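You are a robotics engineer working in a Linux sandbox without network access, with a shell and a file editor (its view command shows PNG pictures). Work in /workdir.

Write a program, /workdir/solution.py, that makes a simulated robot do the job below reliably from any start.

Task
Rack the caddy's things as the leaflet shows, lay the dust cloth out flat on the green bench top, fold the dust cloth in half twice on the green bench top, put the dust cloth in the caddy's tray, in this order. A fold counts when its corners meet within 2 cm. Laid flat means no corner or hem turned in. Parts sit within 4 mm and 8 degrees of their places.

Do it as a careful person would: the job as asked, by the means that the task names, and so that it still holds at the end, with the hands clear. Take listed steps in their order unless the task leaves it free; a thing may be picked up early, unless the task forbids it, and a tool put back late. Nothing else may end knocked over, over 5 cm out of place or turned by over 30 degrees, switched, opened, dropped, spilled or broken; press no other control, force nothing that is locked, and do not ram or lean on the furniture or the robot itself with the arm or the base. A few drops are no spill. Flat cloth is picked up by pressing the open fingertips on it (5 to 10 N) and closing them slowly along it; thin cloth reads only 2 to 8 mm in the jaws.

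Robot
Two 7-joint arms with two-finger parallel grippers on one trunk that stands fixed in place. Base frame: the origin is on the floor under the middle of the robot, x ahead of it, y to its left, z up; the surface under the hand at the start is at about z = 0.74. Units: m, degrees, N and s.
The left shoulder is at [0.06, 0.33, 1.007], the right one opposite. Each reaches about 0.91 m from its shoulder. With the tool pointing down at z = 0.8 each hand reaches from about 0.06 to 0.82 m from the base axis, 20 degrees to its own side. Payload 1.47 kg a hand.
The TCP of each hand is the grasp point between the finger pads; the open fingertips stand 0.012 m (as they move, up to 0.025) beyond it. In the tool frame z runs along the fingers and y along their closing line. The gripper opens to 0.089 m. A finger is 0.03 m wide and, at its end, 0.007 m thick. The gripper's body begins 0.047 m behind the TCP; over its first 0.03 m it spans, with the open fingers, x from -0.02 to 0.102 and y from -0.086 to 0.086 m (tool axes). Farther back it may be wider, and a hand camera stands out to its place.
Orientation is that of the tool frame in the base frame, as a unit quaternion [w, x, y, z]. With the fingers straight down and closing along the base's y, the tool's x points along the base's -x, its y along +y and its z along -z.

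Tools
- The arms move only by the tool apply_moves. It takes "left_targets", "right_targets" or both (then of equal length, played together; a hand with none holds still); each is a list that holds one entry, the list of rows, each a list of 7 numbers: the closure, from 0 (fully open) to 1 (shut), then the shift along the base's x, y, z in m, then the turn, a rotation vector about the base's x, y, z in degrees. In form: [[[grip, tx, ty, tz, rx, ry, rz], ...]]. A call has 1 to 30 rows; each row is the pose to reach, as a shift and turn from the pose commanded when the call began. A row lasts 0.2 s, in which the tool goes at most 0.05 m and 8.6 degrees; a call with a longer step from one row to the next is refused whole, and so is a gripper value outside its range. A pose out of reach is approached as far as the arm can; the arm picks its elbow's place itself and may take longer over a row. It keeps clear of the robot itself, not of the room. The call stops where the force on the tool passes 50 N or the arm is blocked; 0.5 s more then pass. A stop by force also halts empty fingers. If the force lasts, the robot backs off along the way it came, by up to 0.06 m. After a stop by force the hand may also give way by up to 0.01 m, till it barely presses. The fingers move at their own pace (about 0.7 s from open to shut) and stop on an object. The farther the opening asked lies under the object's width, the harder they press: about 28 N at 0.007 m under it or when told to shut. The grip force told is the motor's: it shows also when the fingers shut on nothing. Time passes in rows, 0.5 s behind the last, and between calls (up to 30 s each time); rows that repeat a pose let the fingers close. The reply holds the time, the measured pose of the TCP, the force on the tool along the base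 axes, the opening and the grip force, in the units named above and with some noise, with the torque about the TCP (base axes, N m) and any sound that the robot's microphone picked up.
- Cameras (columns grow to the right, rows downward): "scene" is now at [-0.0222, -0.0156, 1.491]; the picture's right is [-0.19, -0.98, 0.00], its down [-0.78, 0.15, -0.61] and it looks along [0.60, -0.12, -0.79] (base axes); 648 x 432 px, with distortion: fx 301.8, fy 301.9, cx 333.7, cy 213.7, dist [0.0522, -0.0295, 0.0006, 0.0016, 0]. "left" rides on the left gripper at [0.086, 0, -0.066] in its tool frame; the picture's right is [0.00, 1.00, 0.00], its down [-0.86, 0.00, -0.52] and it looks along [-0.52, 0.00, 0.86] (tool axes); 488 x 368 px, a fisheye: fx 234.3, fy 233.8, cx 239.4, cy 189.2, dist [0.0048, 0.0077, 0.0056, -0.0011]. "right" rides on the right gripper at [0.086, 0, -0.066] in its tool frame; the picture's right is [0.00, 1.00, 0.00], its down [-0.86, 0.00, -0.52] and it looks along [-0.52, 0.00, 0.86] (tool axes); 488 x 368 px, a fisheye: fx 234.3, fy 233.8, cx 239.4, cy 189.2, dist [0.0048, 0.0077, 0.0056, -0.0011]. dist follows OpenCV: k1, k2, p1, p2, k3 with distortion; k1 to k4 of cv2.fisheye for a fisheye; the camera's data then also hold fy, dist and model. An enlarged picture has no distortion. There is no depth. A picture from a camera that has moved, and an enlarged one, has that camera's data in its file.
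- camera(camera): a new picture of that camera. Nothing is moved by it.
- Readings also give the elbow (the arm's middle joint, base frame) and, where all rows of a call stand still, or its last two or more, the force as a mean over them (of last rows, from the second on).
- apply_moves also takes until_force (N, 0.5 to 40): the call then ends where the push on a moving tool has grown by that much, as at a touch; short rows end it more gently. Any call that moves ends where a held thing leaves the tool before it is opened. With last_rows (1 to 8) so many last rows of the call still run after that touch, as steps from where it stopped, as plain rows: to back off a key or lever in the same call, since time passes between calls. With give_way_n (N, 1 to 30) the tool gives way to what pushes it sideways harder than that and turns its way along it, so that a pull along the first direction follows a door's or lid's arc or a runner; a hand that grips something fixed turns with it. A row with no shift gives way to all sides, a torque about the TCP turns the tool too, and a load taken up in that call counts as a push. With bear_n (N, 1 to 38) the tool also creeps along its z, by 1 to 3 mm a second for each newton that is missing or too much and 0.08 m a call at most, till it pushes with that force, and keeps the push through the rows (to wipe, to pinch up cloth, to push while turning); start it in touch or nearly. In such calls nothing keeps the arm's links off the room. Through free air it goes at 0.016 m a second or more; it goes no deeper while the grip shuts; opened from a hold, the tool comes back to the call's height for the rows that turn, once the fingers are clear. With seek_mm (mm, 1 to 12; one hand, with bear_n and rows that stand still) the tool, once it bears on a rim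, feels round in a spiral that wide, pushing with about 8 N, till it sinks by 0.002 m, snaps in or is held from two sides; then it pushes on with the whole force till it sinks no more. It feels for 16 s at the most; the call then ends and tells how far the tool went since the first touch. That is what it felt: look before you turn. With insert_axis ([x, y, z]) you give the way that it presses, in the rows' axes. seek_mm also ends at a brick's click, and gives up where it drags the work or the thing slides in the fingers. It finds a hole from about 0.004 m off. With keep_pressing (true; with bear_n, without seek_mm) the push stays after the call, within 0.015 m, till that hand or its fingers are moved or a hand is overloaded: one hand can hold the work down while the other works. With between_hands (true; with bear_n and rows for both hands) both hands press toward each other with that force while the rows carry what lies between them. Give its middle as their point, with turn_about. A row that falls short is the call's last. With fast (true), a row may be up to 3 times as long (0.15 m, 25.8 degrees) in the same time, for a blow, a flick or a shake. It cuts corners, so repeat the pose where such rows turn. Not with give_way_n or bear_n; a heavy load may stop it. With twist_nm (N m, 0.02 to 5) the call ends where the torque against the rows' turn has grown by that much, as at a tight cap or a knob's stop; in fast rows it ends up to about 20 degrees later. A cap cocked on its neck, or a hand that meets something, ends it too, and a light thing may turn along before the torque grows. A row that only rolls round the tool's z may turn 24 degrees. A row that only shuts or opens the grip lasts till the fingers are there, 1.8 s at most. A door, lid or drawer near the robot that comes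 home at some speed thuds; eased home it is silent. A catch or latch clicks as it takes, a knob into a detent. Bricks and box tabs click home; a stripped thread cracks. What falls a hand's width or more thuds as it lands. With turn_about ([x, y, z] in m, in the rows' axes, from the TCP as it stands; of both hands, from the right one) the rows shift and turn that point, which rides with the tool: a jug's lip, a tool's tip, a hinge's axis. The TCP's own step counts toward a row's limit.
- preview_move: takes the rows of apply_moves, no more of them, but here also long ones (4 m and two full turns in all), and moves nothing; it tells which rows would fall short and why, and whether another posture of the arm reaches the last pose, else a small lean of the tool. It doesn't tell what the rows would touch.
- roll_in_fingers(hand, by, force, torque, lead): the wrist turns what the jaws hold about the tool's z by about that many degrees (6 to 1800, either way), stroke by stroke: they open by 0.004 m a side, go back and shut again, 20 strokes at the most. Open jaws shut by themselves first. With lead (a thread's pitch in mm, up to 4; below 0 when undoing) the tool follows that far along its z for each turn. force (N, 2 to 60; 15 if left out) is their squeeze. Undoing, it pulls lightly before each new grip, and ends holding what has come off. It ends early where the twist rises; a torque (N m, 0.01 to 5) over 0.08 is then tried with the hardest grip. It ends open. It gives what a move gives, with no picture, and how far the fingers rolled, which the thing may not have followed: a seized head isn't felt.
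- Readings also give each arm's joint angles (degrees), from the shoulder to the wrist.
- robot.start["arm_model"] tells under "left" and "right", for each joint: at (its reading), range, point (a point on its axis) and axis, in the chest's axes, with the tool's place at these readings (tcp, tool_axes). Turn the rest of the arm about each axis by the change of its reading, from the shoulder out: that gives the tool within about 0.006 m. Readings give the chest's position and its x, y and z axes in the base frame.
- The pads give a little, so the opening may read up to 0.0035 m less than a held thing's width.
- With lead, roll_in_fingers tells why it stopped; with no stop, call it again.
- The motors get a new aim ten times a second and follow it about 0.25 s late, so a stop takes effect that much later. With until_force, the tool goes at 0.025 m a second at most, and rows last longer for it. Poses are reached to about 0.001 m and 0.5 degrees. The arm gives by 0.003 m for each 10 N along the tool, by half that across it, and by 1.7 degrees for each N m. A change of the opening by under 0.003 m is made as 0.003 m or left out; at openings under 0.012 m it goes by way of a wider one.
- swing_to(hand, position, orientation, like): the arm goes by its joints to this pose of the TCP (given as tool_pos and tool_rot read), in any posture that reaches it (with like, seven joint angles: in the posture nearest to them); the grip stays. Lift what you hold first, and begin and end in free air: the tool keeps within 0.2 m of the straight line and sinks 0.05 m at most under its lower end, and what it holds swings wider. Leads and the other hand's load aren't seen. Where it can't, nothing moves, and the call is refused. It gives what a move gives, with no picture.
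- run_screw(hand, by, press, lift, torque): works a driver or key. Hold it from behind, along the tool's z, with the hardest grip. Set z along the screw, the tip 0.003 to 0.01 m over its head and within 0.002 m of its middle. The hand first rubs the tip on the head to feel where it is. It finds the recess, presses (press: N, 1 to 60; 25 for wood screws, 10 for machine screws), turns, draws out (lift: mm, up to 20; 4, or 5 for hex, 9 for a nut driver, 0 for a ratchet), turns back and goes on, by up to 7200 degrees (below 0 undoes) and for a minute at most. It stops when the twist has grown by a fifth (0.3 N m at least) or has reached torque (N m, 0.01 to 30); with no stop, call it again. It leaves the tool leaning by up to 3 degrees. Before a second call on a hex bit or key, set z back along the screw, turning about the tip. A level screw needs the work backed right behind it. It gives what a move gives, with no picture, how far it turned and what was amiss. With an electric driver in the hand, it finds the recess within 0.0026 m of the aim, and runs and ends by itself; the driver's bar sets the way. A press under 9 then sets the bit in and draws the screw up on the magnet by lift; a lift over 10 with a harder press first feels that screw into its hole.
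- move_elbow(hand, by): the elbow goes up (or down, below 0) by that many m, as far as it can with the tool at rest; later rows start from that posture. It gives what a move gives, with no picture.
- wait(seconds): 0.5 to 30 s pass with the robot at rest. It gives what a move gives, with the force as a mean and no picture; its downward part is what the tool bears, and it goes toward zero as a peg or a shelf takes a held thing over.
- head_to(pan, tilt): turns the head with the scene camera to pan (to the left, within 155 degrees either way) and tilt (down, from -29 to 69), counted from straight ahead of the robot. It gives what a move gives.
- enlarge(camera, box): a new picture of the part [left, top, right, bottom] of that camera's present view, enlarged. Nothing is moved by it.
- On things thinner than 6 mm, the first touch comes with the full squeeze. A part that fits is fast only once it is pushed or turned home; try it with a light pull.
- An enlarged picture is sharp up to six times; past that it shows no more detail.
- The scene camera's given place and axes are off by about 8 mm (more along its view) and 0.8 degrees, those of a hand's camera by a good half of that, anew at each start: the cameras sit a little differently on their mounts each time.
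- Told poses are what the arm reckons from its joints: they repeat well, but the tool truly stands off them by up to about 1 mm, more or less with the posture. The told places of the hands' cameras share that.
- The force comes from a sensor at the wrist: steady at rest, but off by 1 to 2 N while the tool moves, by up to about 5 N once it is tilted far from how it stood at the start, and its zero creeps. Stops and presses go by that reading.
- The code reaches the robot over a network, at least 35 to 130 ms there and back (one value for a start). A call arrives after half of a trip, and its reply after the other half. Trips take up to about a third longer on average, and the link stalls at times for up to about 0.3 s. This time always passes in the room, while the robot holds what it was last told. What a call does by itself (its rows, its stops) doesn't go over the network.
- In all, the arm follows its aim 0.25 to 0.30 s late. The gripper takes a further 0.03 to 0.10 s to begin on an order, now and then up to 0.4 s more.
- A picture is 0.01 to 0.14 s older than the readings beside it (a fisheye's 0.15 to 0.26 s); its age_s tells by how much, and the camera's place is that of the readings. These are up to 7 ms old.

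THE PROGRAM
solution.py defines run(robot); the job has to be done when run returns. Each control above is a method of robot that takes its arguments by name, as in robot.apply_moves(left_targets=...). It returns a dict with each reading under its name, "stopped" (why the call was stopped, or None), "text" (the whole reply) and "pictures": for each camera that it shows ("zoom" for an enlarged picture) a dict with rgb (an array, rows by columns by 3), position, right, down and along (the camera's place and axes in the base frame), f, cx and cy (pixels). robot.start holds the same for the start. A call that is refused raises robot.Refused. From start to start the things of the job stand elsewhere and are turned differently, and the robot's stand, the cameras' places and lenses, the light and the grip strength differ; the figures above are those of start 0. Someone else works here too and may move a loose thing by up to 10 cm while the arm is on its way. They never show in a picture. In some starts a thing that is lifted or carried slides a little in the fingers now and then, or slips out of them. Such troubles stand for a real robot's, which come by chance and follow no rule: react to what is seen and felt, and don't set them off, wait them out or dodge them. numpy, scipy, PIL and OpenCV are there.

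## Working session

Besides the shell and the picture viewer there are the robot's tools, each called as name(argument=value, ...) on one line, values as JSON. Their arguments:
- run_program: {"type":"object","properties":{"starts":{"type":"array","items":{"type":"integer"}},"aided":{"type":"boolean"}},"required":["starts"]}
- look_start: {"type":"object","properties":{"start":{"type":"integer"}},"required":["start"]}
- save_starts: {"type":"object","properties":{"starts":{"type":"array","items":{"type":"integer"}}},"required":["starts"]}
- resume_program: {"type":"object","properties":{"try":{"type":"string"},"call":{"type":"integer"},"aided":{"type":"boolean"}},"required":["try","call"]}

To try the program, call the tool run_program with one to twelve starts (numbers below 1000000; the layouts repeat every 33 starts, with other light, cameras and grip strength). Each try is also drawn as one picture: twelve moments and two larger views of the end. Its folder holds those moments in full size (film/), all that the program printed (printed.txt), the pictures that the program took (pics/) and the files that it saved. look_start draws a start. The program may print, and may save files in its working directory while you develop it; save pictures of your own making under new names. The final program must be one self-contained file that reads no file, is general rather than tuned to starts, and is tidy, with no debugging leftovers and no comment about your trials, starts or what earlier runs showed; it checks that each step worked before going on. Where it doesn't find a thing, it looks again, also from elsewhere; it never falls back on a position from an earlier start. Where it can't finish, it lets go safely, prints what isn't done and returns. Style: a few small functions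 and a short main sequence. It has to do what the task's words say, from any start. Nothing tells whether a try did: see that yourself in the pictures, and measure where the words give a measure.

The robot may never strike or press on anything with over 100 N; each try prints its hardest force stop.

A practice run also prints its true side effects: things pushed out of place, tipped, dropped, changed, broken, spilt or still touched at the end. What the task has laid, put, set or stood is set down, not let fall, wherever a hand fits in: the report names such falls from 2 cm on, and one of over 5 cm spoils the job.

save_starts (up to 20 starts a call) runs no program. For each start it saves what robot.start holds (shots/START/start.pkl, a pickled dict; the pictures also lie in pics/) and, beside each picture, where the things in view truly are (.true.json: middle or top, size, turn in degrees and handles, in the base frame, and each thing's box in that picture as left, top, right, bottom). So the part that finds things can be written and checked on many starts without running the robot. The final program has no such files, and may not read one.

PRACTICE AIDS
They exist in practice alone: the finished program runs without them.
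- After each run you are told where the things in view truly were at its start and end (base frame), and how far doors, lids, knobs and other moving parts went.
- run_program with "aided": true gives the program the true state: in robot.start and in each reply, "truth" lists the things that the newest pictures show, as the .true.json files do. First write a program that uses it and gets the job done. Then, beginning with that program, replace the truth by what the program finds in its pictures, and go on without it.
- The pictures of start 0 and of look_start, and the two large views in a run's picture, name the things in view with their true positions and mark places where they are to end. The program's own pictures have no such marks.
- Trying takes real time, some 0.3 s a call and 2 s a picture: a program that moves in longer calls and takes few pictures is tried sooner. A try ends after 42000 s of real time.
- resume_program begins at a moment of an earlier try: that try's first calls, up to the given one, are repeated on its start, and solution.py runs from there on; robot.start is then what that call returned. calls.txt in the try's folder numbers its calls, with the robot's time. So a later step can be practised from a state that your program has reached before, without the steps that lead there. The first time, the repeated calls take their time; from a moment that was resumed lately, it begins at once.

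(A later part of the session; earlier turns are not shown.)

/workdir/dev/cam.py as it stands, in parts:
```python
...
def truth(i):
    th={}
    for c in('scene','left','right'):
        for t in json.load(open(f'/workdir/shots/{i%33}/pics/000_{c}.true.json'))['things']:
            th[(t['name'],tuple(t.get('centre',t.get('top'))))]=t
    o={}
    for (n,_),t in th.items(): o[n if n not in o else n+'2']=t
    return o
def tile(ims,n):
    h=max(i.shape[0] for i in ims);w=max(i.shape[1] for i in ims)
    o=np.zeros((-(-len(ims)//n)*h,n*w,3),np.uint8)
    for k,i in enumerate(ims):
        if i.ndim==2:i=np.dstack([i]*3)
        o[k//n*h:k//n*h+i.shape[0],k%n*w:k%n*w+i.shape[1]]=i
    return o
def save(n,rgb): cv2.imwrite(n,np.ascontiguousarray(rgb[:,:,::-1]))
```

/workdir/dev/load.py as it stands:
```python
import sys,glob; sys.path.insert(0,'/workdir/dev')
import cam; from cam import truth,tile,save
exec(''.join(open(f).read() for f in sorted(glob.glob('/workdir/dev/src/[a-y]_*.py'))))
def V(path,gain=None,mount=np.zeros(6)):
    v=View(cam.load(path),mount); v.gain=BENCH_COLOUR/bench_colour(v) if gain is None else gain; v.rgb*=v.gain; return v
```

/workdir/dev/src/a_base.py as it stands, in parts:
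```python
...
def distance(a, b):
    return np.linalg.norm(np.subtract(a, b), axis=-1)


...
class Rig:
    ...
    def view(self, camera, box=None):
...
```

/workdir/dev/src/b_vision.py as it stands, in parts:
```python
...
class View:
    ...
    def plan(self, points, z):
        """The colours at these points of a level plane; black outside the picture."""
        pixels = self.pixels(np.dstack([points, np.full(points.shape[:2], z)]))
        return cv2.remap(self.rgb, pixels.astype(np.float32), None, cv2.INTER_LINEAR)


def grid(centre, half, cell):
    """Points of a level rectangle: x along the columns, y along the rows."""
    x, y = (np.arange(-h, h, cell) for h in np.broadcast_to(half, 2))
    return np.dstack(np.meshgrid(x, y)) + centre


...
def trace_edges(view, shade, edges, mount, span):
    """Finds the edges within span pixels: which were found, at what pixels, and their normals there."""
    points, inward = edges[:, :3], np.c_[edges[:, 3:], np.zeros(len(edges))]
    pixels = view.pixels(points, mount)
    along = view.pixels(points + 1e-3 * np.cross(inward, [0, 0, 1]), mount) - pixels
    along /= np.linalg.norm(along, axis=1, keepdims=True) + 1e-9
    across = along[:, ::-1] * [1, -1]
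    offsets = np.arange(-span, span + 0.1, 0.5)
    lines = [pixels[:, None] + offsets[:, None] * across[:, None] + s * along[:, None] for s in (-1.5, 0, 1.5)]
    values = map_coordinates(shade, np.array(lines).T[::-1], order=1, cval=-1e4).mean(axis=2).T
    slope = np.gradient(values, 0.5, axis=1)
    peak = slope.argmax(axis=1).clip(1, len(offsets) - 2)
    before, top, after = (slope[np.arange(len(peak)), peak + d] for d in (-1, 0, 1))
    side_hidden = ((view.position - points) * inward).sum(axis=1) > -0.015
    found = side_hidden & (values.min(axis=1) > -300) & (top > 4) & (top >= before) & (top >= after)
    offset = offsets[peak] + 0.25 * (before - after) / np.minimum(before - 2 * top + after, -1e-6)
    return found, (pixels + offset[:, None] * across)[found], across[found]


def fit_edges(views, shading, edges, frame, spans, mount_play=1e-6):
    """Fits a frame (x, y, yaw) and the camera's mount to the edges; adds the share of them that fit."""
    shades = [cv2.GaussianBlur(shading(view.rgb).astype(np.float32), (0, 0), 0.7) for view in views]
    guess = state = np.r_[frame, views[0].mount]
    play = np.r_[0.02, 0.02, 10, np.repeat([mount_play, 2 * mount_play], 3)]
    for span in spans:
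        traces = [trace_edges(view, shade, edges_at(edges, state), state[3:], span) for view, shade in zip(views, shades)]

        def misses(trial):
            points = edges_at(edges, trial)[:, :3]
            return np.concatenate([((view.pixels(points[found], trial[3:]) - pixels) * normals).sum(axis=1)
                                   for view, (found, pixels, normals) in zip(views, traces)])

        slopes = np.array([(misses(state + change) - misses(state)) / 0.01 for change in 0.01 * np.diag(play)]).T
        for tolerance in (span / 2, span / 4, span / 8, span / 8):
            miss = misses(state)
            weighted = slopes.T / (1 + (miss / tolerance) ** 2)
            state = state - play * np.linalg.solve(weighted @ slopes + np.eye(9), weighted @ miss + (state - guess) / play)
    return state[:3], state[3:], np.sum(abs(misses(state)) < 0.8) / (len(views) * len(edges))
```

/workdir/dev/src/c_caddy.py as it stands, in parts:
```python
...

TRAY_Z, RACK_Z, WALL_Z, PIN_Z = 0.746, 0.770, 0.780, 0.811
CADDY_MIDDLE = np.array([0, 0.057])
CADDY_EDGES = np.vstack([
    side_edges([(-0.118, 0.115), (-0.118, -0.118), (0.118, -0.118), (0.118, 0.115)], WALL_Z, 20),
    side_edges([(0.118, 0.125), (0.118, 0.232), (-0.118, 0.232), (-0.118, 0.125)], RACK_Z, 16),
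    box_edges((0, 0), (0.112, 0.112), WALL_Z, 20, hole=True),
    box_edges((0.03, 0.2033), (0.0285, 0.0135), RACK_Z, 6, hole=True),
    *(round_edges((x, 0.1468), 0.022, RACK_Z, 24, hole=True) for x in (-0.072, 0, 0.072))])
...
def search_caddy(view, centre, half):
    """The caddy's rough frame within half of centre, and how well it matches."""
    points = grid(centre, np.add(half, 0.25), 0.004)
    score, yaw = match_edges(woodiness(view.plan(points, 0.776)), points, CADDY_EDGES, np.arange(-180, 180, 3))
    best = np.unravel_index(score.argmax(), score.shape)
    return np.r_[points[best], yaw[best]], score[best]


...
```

View /workdir/runs/016_start0/film.png

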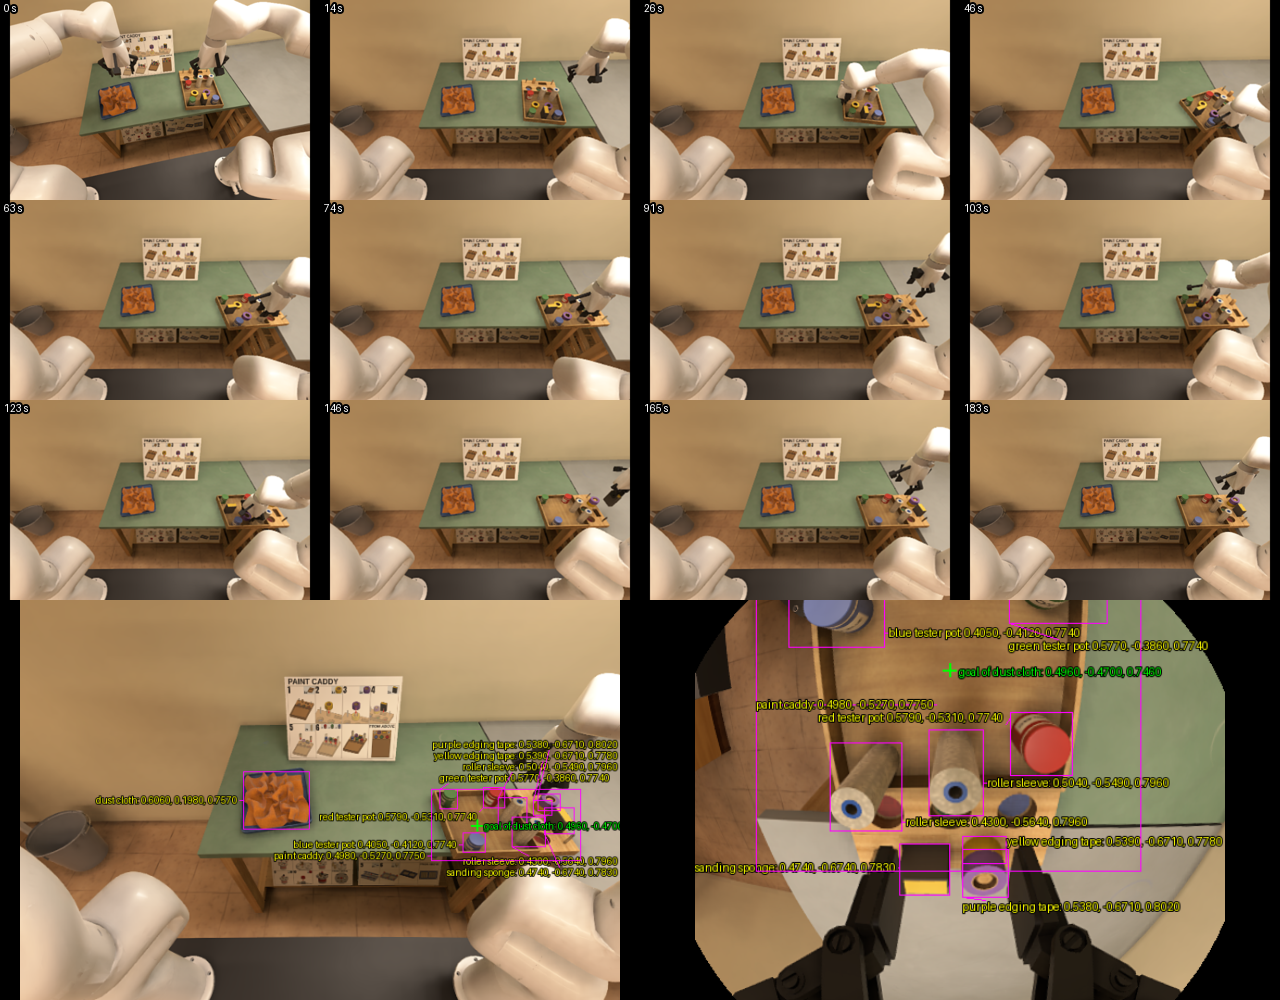

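```bash
cd /workdir
python3 - <<'E'
f='dev/src/c_caddy.py'; s=open(f).read()
s=s.replace("0.746, 0.770, 0.780, 0.811","0.746, 0.766, 0.776, 0.811").replace("view.plan(points, 0.776)","view.plan(points, 0.772)")
open(f,'w').write(s)
f='dev/src/b_vision.py'; s=open(f).read()
s=s.replace('''    """Finds the edges within span pixels: which were found, at what pixels, and their normals there."""''','''    """Seeks the edges within span pixels: which are found, where, their normals, how many are in view."""''')
s=s.replace('''    side_hidden = ((view.position - points) * inward).sum(axis=1) > -0.015
    found = side_hidden & (values.min(axis=1) > -300) & (top > 4) & (top >= before) & (top >= after)
''','''    side_hidden = ((view.position - points) * inward).sum(axis=1) > -0.015
    in_view = side_hidden & (values.min(axis=1) > -300)
    found = in_view & (top > 4) & (top >= before) & (top >= after)
''').replace("across[found]\n","across[found], in_view.sum()\n").replace("for view, (found, pixels, normals) in","for view, (found, pixels, normals, _) in")
s=s.replace("np.sum(abs(misses(state)) < 0.8) / (len(views) * len(edges))","np.sum(abs(misses(state)) < 0.8) / max(sum(t[3] for t in traces), len(edges) / 3)")
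open(f,'w').write(s)
E
python3 - <<'E' 2>&1 | cut -c1-200
import sys,time,json; sys.path.insert(0,'/workdir/dev')
from load import *
np.set_printoptions(suppress=True,linewidth=200)
note=lambda *a:0
print(sorted(glob.glob('/workdir/runs/016_start59/pics/*'))[:12])
for s in (0,59,47,53):
    fs=sorted(glob.glob(f'/workdir/runs/016_start{s}/pics/*_right.png'))[1:]; g=V(fs[0]).gain; vs=[V(f,g) for f in fs]
    k=[i for i in range(len(vs)-2) if distance(vs[i].position,vs[i+2].position)>0.16 and int(fs[i+2].split('/')[-1][:3])-int(fs[i].split('/')[-1][:3])<=5][-1 if 0 else 0]
    c,sc=search_caddy(vs[k],(0.5,-0.42),0.15); c,m,q=fit_edges(vs[k:k+3],woodiness,CADDY_EDGES,c,(10,6,4,3,2),0.004); print(s,k,c.round(4),(m*1000).round(1),round(q,2))
    out=[]
    for v in vs: v.mount=m
    for v in vs[k-1:]:
        f,_,q=fit_edges([v],woodiness,CADDY_EDGES,c,(6,3,2)); out.append(f"{(f-c)[0]*1000:.1f},{(f-c)[1]*1000:.1f},{(f-c)[2]:.2f},q{q:.2f}")
    print(out); print('wrong',[round(fit_edges([vs[k+3]],woodiness,CADDY_EDGES,c+d,(6,3,2))[2],2) for d in([.02,0,0],[0,.02,0],[.072,0,0],[0,.05,0],[0,0,15],[0,-.012,0],[.012,0,0])])
    print('early',[(round(search_caddy(v,(0.58,-0.4),0.25)[1],2),round(fit_edges([v],woodiness,CADDY_EDGES,search_caddy(v,(0.58,-0.4),0.25)[0],(8,6,3,2))[2],2)) for v in vs[:3]])
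E
```

```text
['/workdir/runs/016_start59/pics/000_left.json', '/workdir/runs/016_start59/pics/000_left.png', '/workdir/runs/016_start59/pics/000_right.json', '/workdir/runs/016_start59/pics/000_right.png', '/workd
0 6 [   0.4951   -0.4699 -177.8699] [-0.6 -0.4  9.7 -0.6  5.   2.9] 0.86
['-0.1,0.7,0.04,q0.74', '-0.2,0.1,0.08,q0.89', '0.1,-0.2,0.00,q0.87', '0.0,0.1,-0.08,q0.81', '-0.0,0.3,-0.04,q0.73', '-0.2,-0.2,-0.04,q0.70', '0.0,-0.1,-0.08,q0.92', '0.0,0.6,-0.03,q0.74', '0.0,0.4,-0
wrong [np.float64(0.3), np.float64(0.35), np.float64(0.21), np.float64(0.3), np.float64(0.08), np.float64(0.74), np.float64(0.29)]
early [(np.float32(0.33), np.float64(0.83)), (np.float32(0.35), np.float64(0.68)), (np.float32(0.41), np.float64(0.73))]
59 4 [   0.4987   -0.3615 -177.9107] [-2.5  4.3  5.2  0.1 -4.7 -1.5] 0.85
['-0.3,-0.4,0.03,q0.72', '-0.4,0.1,0.14,q0.90', '0.1,-0.0,-0.01,q0.84', '0.1,-0.3,-0.10,q0.79', '0.1,-0.0,-0.04,q0.79', '0.0,-0.3,-0.12,q0.72', '0.7,-0.3,-0.06,q0.89', '-0.6,0.5,-0.03,q0.78', '-0.0,-0
wrong [np.float64(0.33), np.float64(0.4), np.float64(0.22), np.float64(0.36), np.float64(0.09), np.float64(0.45), np.float64(0.33)]
early [(np.float32(0.33), np.float64(0.91)), (np.float32(0.35), np.float64(0.66)), (np.float32(0.41), np.float64(0.76))]
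47 6 [  0.4974  -0.3934 176.0811] [-2.3 -0.1  0.2 -0.7  2.1  1.8] 0.87
['-0.4,0.4,0.05,q0.77', '-0.1,-0.1,0.03,q0.89', '-0.2,0.3,0.05,q0.88', '0.4,-0.0,-0.14,q0.81', '-0.3,-0.2,-0.00,q0.79', '-0.3,-1.0,0.01,q0.86', '0.0,0.1,0.05,q0.90', '0.1,0.0,0.03,q0.78', '0.1,-0.1,0.
wrong [np.float64(0.32), np.float64(0.39), np.float64(0.23), np.float64(0.39), np.float64(0.05), np.float64(0.77), np.float64(0.32)]
early [(np.float32(0.49), np.float64(0.8)), (np.float32(0.42), np.float64(0.75)), (np.float32(0.39), np.float64(0.8))]
53 6 [  0.4959  -0.338  178.1792] [-0.9  1.6  3.6 -0.1  2.1  1.9] 0.87
['0.1,-0.4,0.09,q0.64', '-0.1,-0.1,0.06,q0.90', '0.1,0.2,-0.08,q0.86', '0.0,0.0,0.03,q0.82', '0.4,-0.3,-0.01,q0.78', '-0.6,-0.3,0.06,q0.73', '0.1,-0.1,-0.06,q0.86', '0.4,0.3,-0.06,q0.76', '-0.4,0.5,-0
wrong [np.float64(0.28), np.float64(0.41), np.float64(0.2), np.float64(0.39), np.float64(0.05), np.float64(0.77), np.float64(0.28)]
early [(np.float32(0.46), np.float64(0.82)), (np.float32(0.41), np.float64(0.78)), (np.float32(0.39), np.float64(0.71))]
```

```bash
cd /workdir; python3 - <<'E' 2>&1 | cut -c1-200
import sys; sys.path.insert(0,'/workdir/dev')
from load import *
ims=[]
for s in (68,64,47,50):
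    v=V(sorted(glob.glob(f'/workdir/runs/016_start{s}/pics/*_scene.png'))[1]); P=grid((0.7,-0.2),(0.55,0.9),0.0025); im=v.plan(P,.74).clip(0,255).astype(np.uint8)
    b=truth(s)['green bench top']['top']; px=lambda x,y:(int((x-P[0,0,0])/.0025),int((y-P[0,0,1])/.0025))
    im=np.ascontiguousarray(im); cv2.rectangle(im,px(b[0]-.32,b[1]-.525),px(b[0]+.32,b[1]+.525),(255,0,255),1); ims.append(im.transpose(1,0,2)[::-1,::-1])
save('/tmp/a.png',tile(ims,2))
E
```

```text
(no output)
```

View /tmp/a.png

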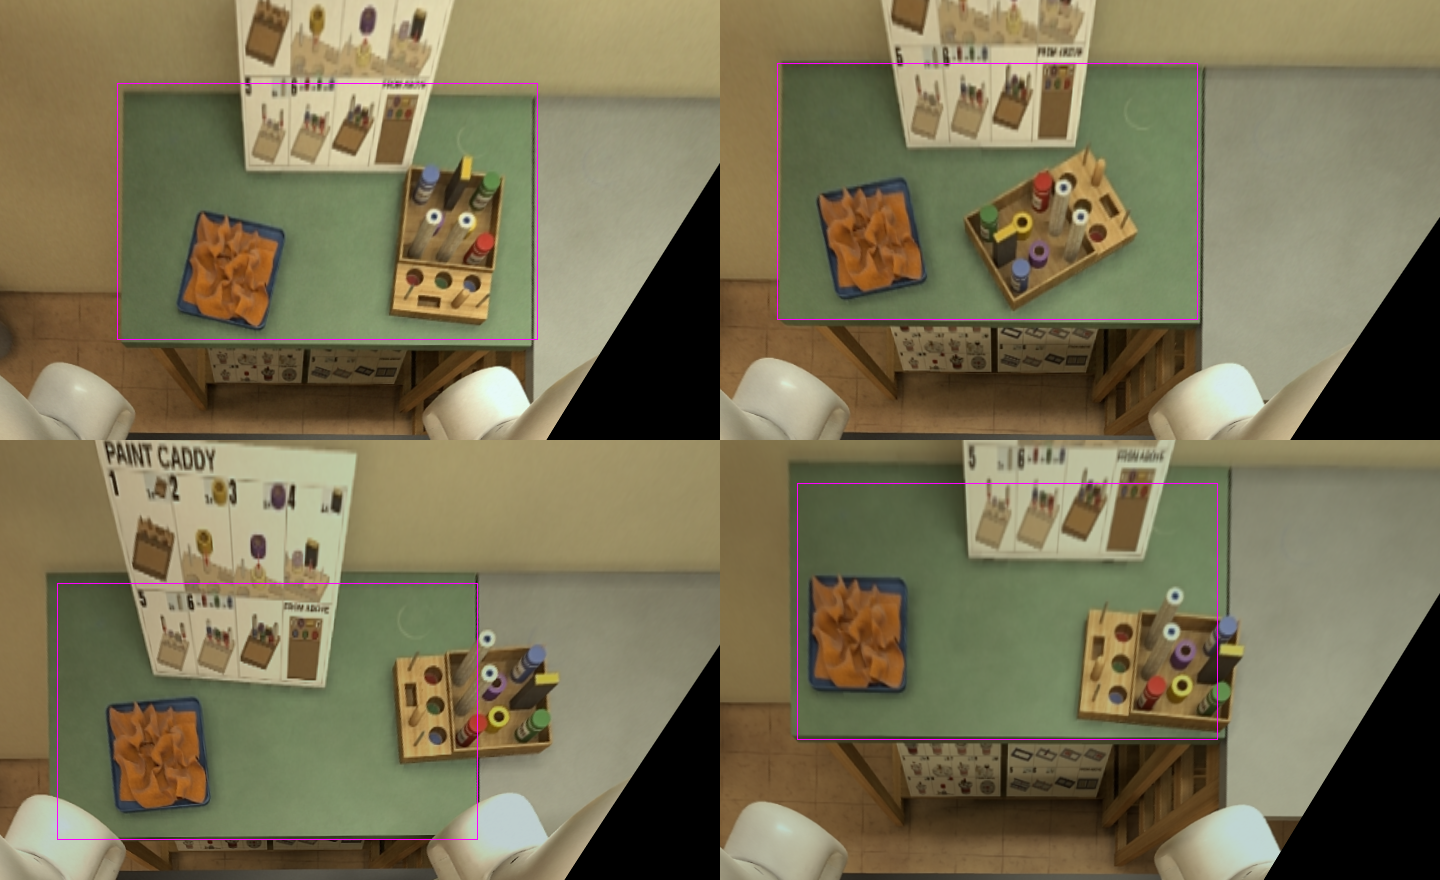

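```bash
cd /workdir/dev; ls -la . src; cat src/a_base.py
```

```text
.:
total 136
drwxr-xr-x 3 agent agent  4096 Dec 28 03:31 .
drwxr-xr-x 7 agent agent  4096 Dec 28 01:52 ..
-rwxr-xr-x 1 agent agent   182 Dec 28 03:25 build.sh
-rw-r--r-- 1 agent agent  4519 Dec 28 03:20 bundle.py
-rw-r--r-- 1 agent agent  1737 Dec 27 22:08 cam.py
-rw-r--r-- 1 agent agent  7874 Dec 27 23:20 cl0.py
-rw-r--r-- 1 agent agent  7976 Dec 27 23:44 cl1.py
-rw-r--r-- 1 agent agent 11548 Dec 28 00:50 cl2.py
-rw-r--r-- 1 agent agent 13748 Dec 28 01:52 cl3.py
-rw-r--r-- 1 agent agent  9073 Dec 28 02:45 cl4.py
-rw-r--r-- 1 agent agent  1344 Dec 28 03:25 debug.py
-rw-r--r-- 1 agent agent  3213 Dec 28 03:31 fake.py
-rw-r--r-- 1 agent agent   440 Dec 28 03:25 kcheck.py
-rw-r--r-- 1 agent agent  2212 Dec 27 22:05 kin.py
-rw-r--r-- 1 agent agent  5566 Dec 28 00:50 lib0.py
-rw-r--r-- 1 agent agent   345 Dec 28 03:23 load.py
-rwxr-xr-x 1 agent agent   201 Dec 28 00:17 logs.sh
-rw-r--r-- 1 agent agent  1248 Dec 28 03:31 m_rack.py
-rw-r--r-- 1 agent agent  1446 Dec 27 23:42 maps.py
-rw-r--r-- 1 agent agent   631 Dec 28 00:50 sheet.py
-rw-r--r-- 1 agent agent   868 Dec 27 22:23 show.py
drwxr-xr-x 2 agent agent  4096 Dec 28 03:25 src
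-rwxr-xr-x 1 agent agent    62 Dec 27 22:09 x.sh

src:
total 40
drwxr-xr-x 2 agent agent 4096 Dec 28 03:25 .
drwxr-xr-x 3 agent agent 4096 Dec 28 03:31 ..
-rw-r--r-- 1 agent agent 7201 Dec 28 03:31 a_base.py
-rw-r--r-- 1 agent agent 7068 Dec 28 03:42 b_vision.py
-rw-r--r-- 1 agent agent 4806 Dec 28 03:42 c_caddy.py
-rw-r--r-- 1 agent agent 5866 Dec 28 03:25 d_rack.py
"""Racks the paint caddy's things, then spreads, folds and stows the dust cloth.

Lengths are in metres and angles in degrees, in the base frame unless said otherwise.
"""
from itertools import takewhile
from typing import NamedTuple

import cv2
import numpy as np
from scipy.ndimage import map_coordinates
from scipy.spatial.transform import Rotation

BENCH_Z = 0.74
OPEN = 0.089
TIP = 0.0245  # from the TCP to the ends of the shut fingers
SIDE = {"left": 1, "right": -1}
SHOULDER = {"left": np.array([0.06, 0.33, 1.007]), "right": np.array([0.06, -0.33, 1.007])}


class Failed(Exception):
    """A step did not work."""


# ------------------------------------------------------------------ geometry

def unit(angle):
    return np.array([np.cos(np.radians(angle)), np.sin(np.radians(angle))])


def heading(vector):
    return np.degrees(np.arctan2(vector[1], vector[0]))


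def wrap(angle, about=0.0, period=360.0):
    return (angle - about + period / 2) % period - period / 2 + about


def distance(a, b):
    return np.linalg.norm(np.subtract(a, b), axis=-1)


def turned(points, angle):
    return np.asarray(points) @ np.array([unit(angle), unit(angle + 90)])


def placed(points, frame):
    """Points given in a frame (x, y, yaw), in the base frame."""
    return turned(points, frame[2]) + frame[:2]


class Pose(NamedTuple):
    """A hand: its fingertips, the side its camera is on, the way its fingers lean, its opening."""
    x: float
    y: float
    z: float
    yaw: float
    lean_x: float = 0.0
    lean_y: float = 0.0
    width: float = OPEN

    @property
    def xy(self):
        return np.array(self[:2])

    @property
    def rotation(self):
        lean = Rotation.from_rotvec([self.lean_y, -self.lean_x, 0], degrees=True)
        return lean * Rotation.from_euler("xz", [180, self.yaw], degrees=True)

    @property
    def tcp(self):
        return self[:3] - self.rotation.apply([0, 0, TIP])

    def but(self, **changes):
        return self._replace(**changes)

    def moved(self, xy=(0, 0), up=0.0):
        return self.but(x=self.x + xy[0], y=self.y + xy[1], z=self.z + up)

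    def leaning(self, lean):
        return self.but(lean_x=self.lean_x + lean[0], lean_y=self.lean_y + lean[1])


def bearing(hand, xy):
    return heading(xy - SHOULDER[hand][:2])


def reaches(hand, pose):
    """Whether the wrist can stretch to this pose without winding up."""
    axis = pose.rotation.apply([0, 0, 1])
    wrist = pose.tcp - 0.247 * axis - SHOULDER[hand]
    stretch = np.hypot(wrist @ axis, np.linalg.norm(np.cross(wrist, axis)) - 0.076)
    return stretch < 0.635 and abs(wrap(pose.yaw - bearing(hand, pose.xy))) < 168


def in_reach(hand, pose, way=None, headroom=0.0):
    """The pose, leaning outward (or along way) no more than reaching it takes."""
    way = unit(bearing(hand, pose.xy)) if way is None else way
    leans = (pose.leaning(angle * way) for angle in range(0, 60, 2))
    return next((p for p in leans if reaches(hand, p.moved(up=headroom))), pose.leaning(45 * way))


# -------------------------------------------------------------------- robot

class Rig:
    """The robot, moved by absolute poses, with what is known about its cameras."""

    def __init__(self, robot):
        self.robot = robot
        self.readings = dict(robot.start)
        self.widths = dict.fromkeys(SIDE, OPEN)
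        self.mounts = {camera: np.zeros(6) for camera in ("scene", *SIDE)}
        self.gains = {}

    def call(self, tool, **arguments):
        try:
            reply = getattr(self.robot, tool)(**arguments)
        except self.robot.Refused as refusal:
            raise Failed(f"{tool} was refused: {refusal}") from None
        self.readings.update(reply)
        return reply

    def pose(self, hand):
        rotation = Rotation.from_quat(np.roll(self.readings[hand + "_tool_rot"], -1))
        fingers = rotation.apply([0, 0, 1])
        tip = self.readings[hand + "_tool_pos"] + TIP * fingers
        lean = unit(heading(fingers)) * np.degrees(np.arctan2(np.hypot(*fingers[:2]), -fingers[2]))
        upright = Rotation.from_rotvec([-lean[1], lean[0], 0], degrees=True) * rotation
        yaw = wrap(heading(upright.apply([1, 0, 0])), bearing(hand, tip[:2]))
        return Pose(*tip, yaw, *lean, self.widths[hand])

    def gap(self, hand):
        return self.readings[hand + "_gripper_width"]

    def push(self, hand):
        return self.readings[hand + "_contact_force"][2]

    def move(self, paths, step=0.044, turn=8.0, rest=0, **options):
        """Leads each hand through its pose or list of poses. Tells whether until_force ended it."""
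        keys = np.stack([np.vstack([self.pose(hand), path]) for hand, path in paths.items()], axis=1)
        for k, hand in enumerate(paths):
            keys[:, k, 3] = [wrap(key[3], bearing(hand, key[:2])) for key in keys[:, k]]
        rows = []
        for a, b in zip(keys, keys[1:]):
            count = max(1, distance(a[:, :3], b[:, :3]).max() / step, distance(a[:, 3:6], b[:, 3:6]).max() / turn)
            rows += list(np.linspace(a, b, int(np.ceil(count)) + 1)[1:])
        rows += [keys[-1]] * rest
        origin = keys[0]
        while rows:
            count = next((n for n, row in enumerate(rows) if n == 30 or abs(row - origin)[:, 3].max() > 160), len(rows))
            stop = self._play(list(paths), origin, rows[:count], options)
            if stop and "as much as was asked" in stop:
                return True
            if stop and "left the tool" not in stop:
                raise Failed(stop)
            origin, rows = rows[count - 1], rows[count:]
            if stop:
                raise Failed(stop)
        return False

    def _play(self, hands, origin, rows, options):
        targets = {}
        for k, hand in enumerate(hands):
            start, poses = Pose(*origin[k]), [Pose(*row[k]) for row in rows]
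            targets[hand + "_targets"] = [np.array([
                [np.clip(1 - p.width / OPEN, 0, 1), *(p.tcp - start.tcp),
                 *(p.rotation * start.rotation.inv()).as_rotvec(degrees=True)] for p in poses]).tolist()]
            self.widths[hand] = poses[-1].width
        return self.call("apply_moves", **targets, **options)["stopped"]

    def grip(self, hand, width):
        self.move({hand: self.pose(hand).but(width=width)})

    def swing(self, hand, pose):
        way = bearing(hand, pose.xy)
        like = [-SIDE[hand] * way, 10, 0, 100, 0, 70, SIDE[hand] * wrap(pose.yaw - way)]
        self.call("swing_to", hand=hand, position=pose.tcp.tolist(), like=[float(a) for a in like],
                  orientation=np.roll(pose.rotation.as_quat(), 1).tolist())

    def park(self, hand):
        self.swing(hand, Pose(0.22, 0.68 * SIDE[hand], 1.06, 65 * SIDE[hand]))

    def view(self, camera, box=None):
        if box is None:
            picture = self.call("camera", camera=camera)["pictures"][camera]
        else:
            picture = self.call("enlarge", camera=camera, box=box)["pictures"]["zoom"]
        view = View(picture, self.mounts[camera])
        if camera not in self.gains:
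            self.gains[camera] = BENCH_COLOUR / bench_colour(view)
        view.rgb *= self.gains[camera]
        return view
```

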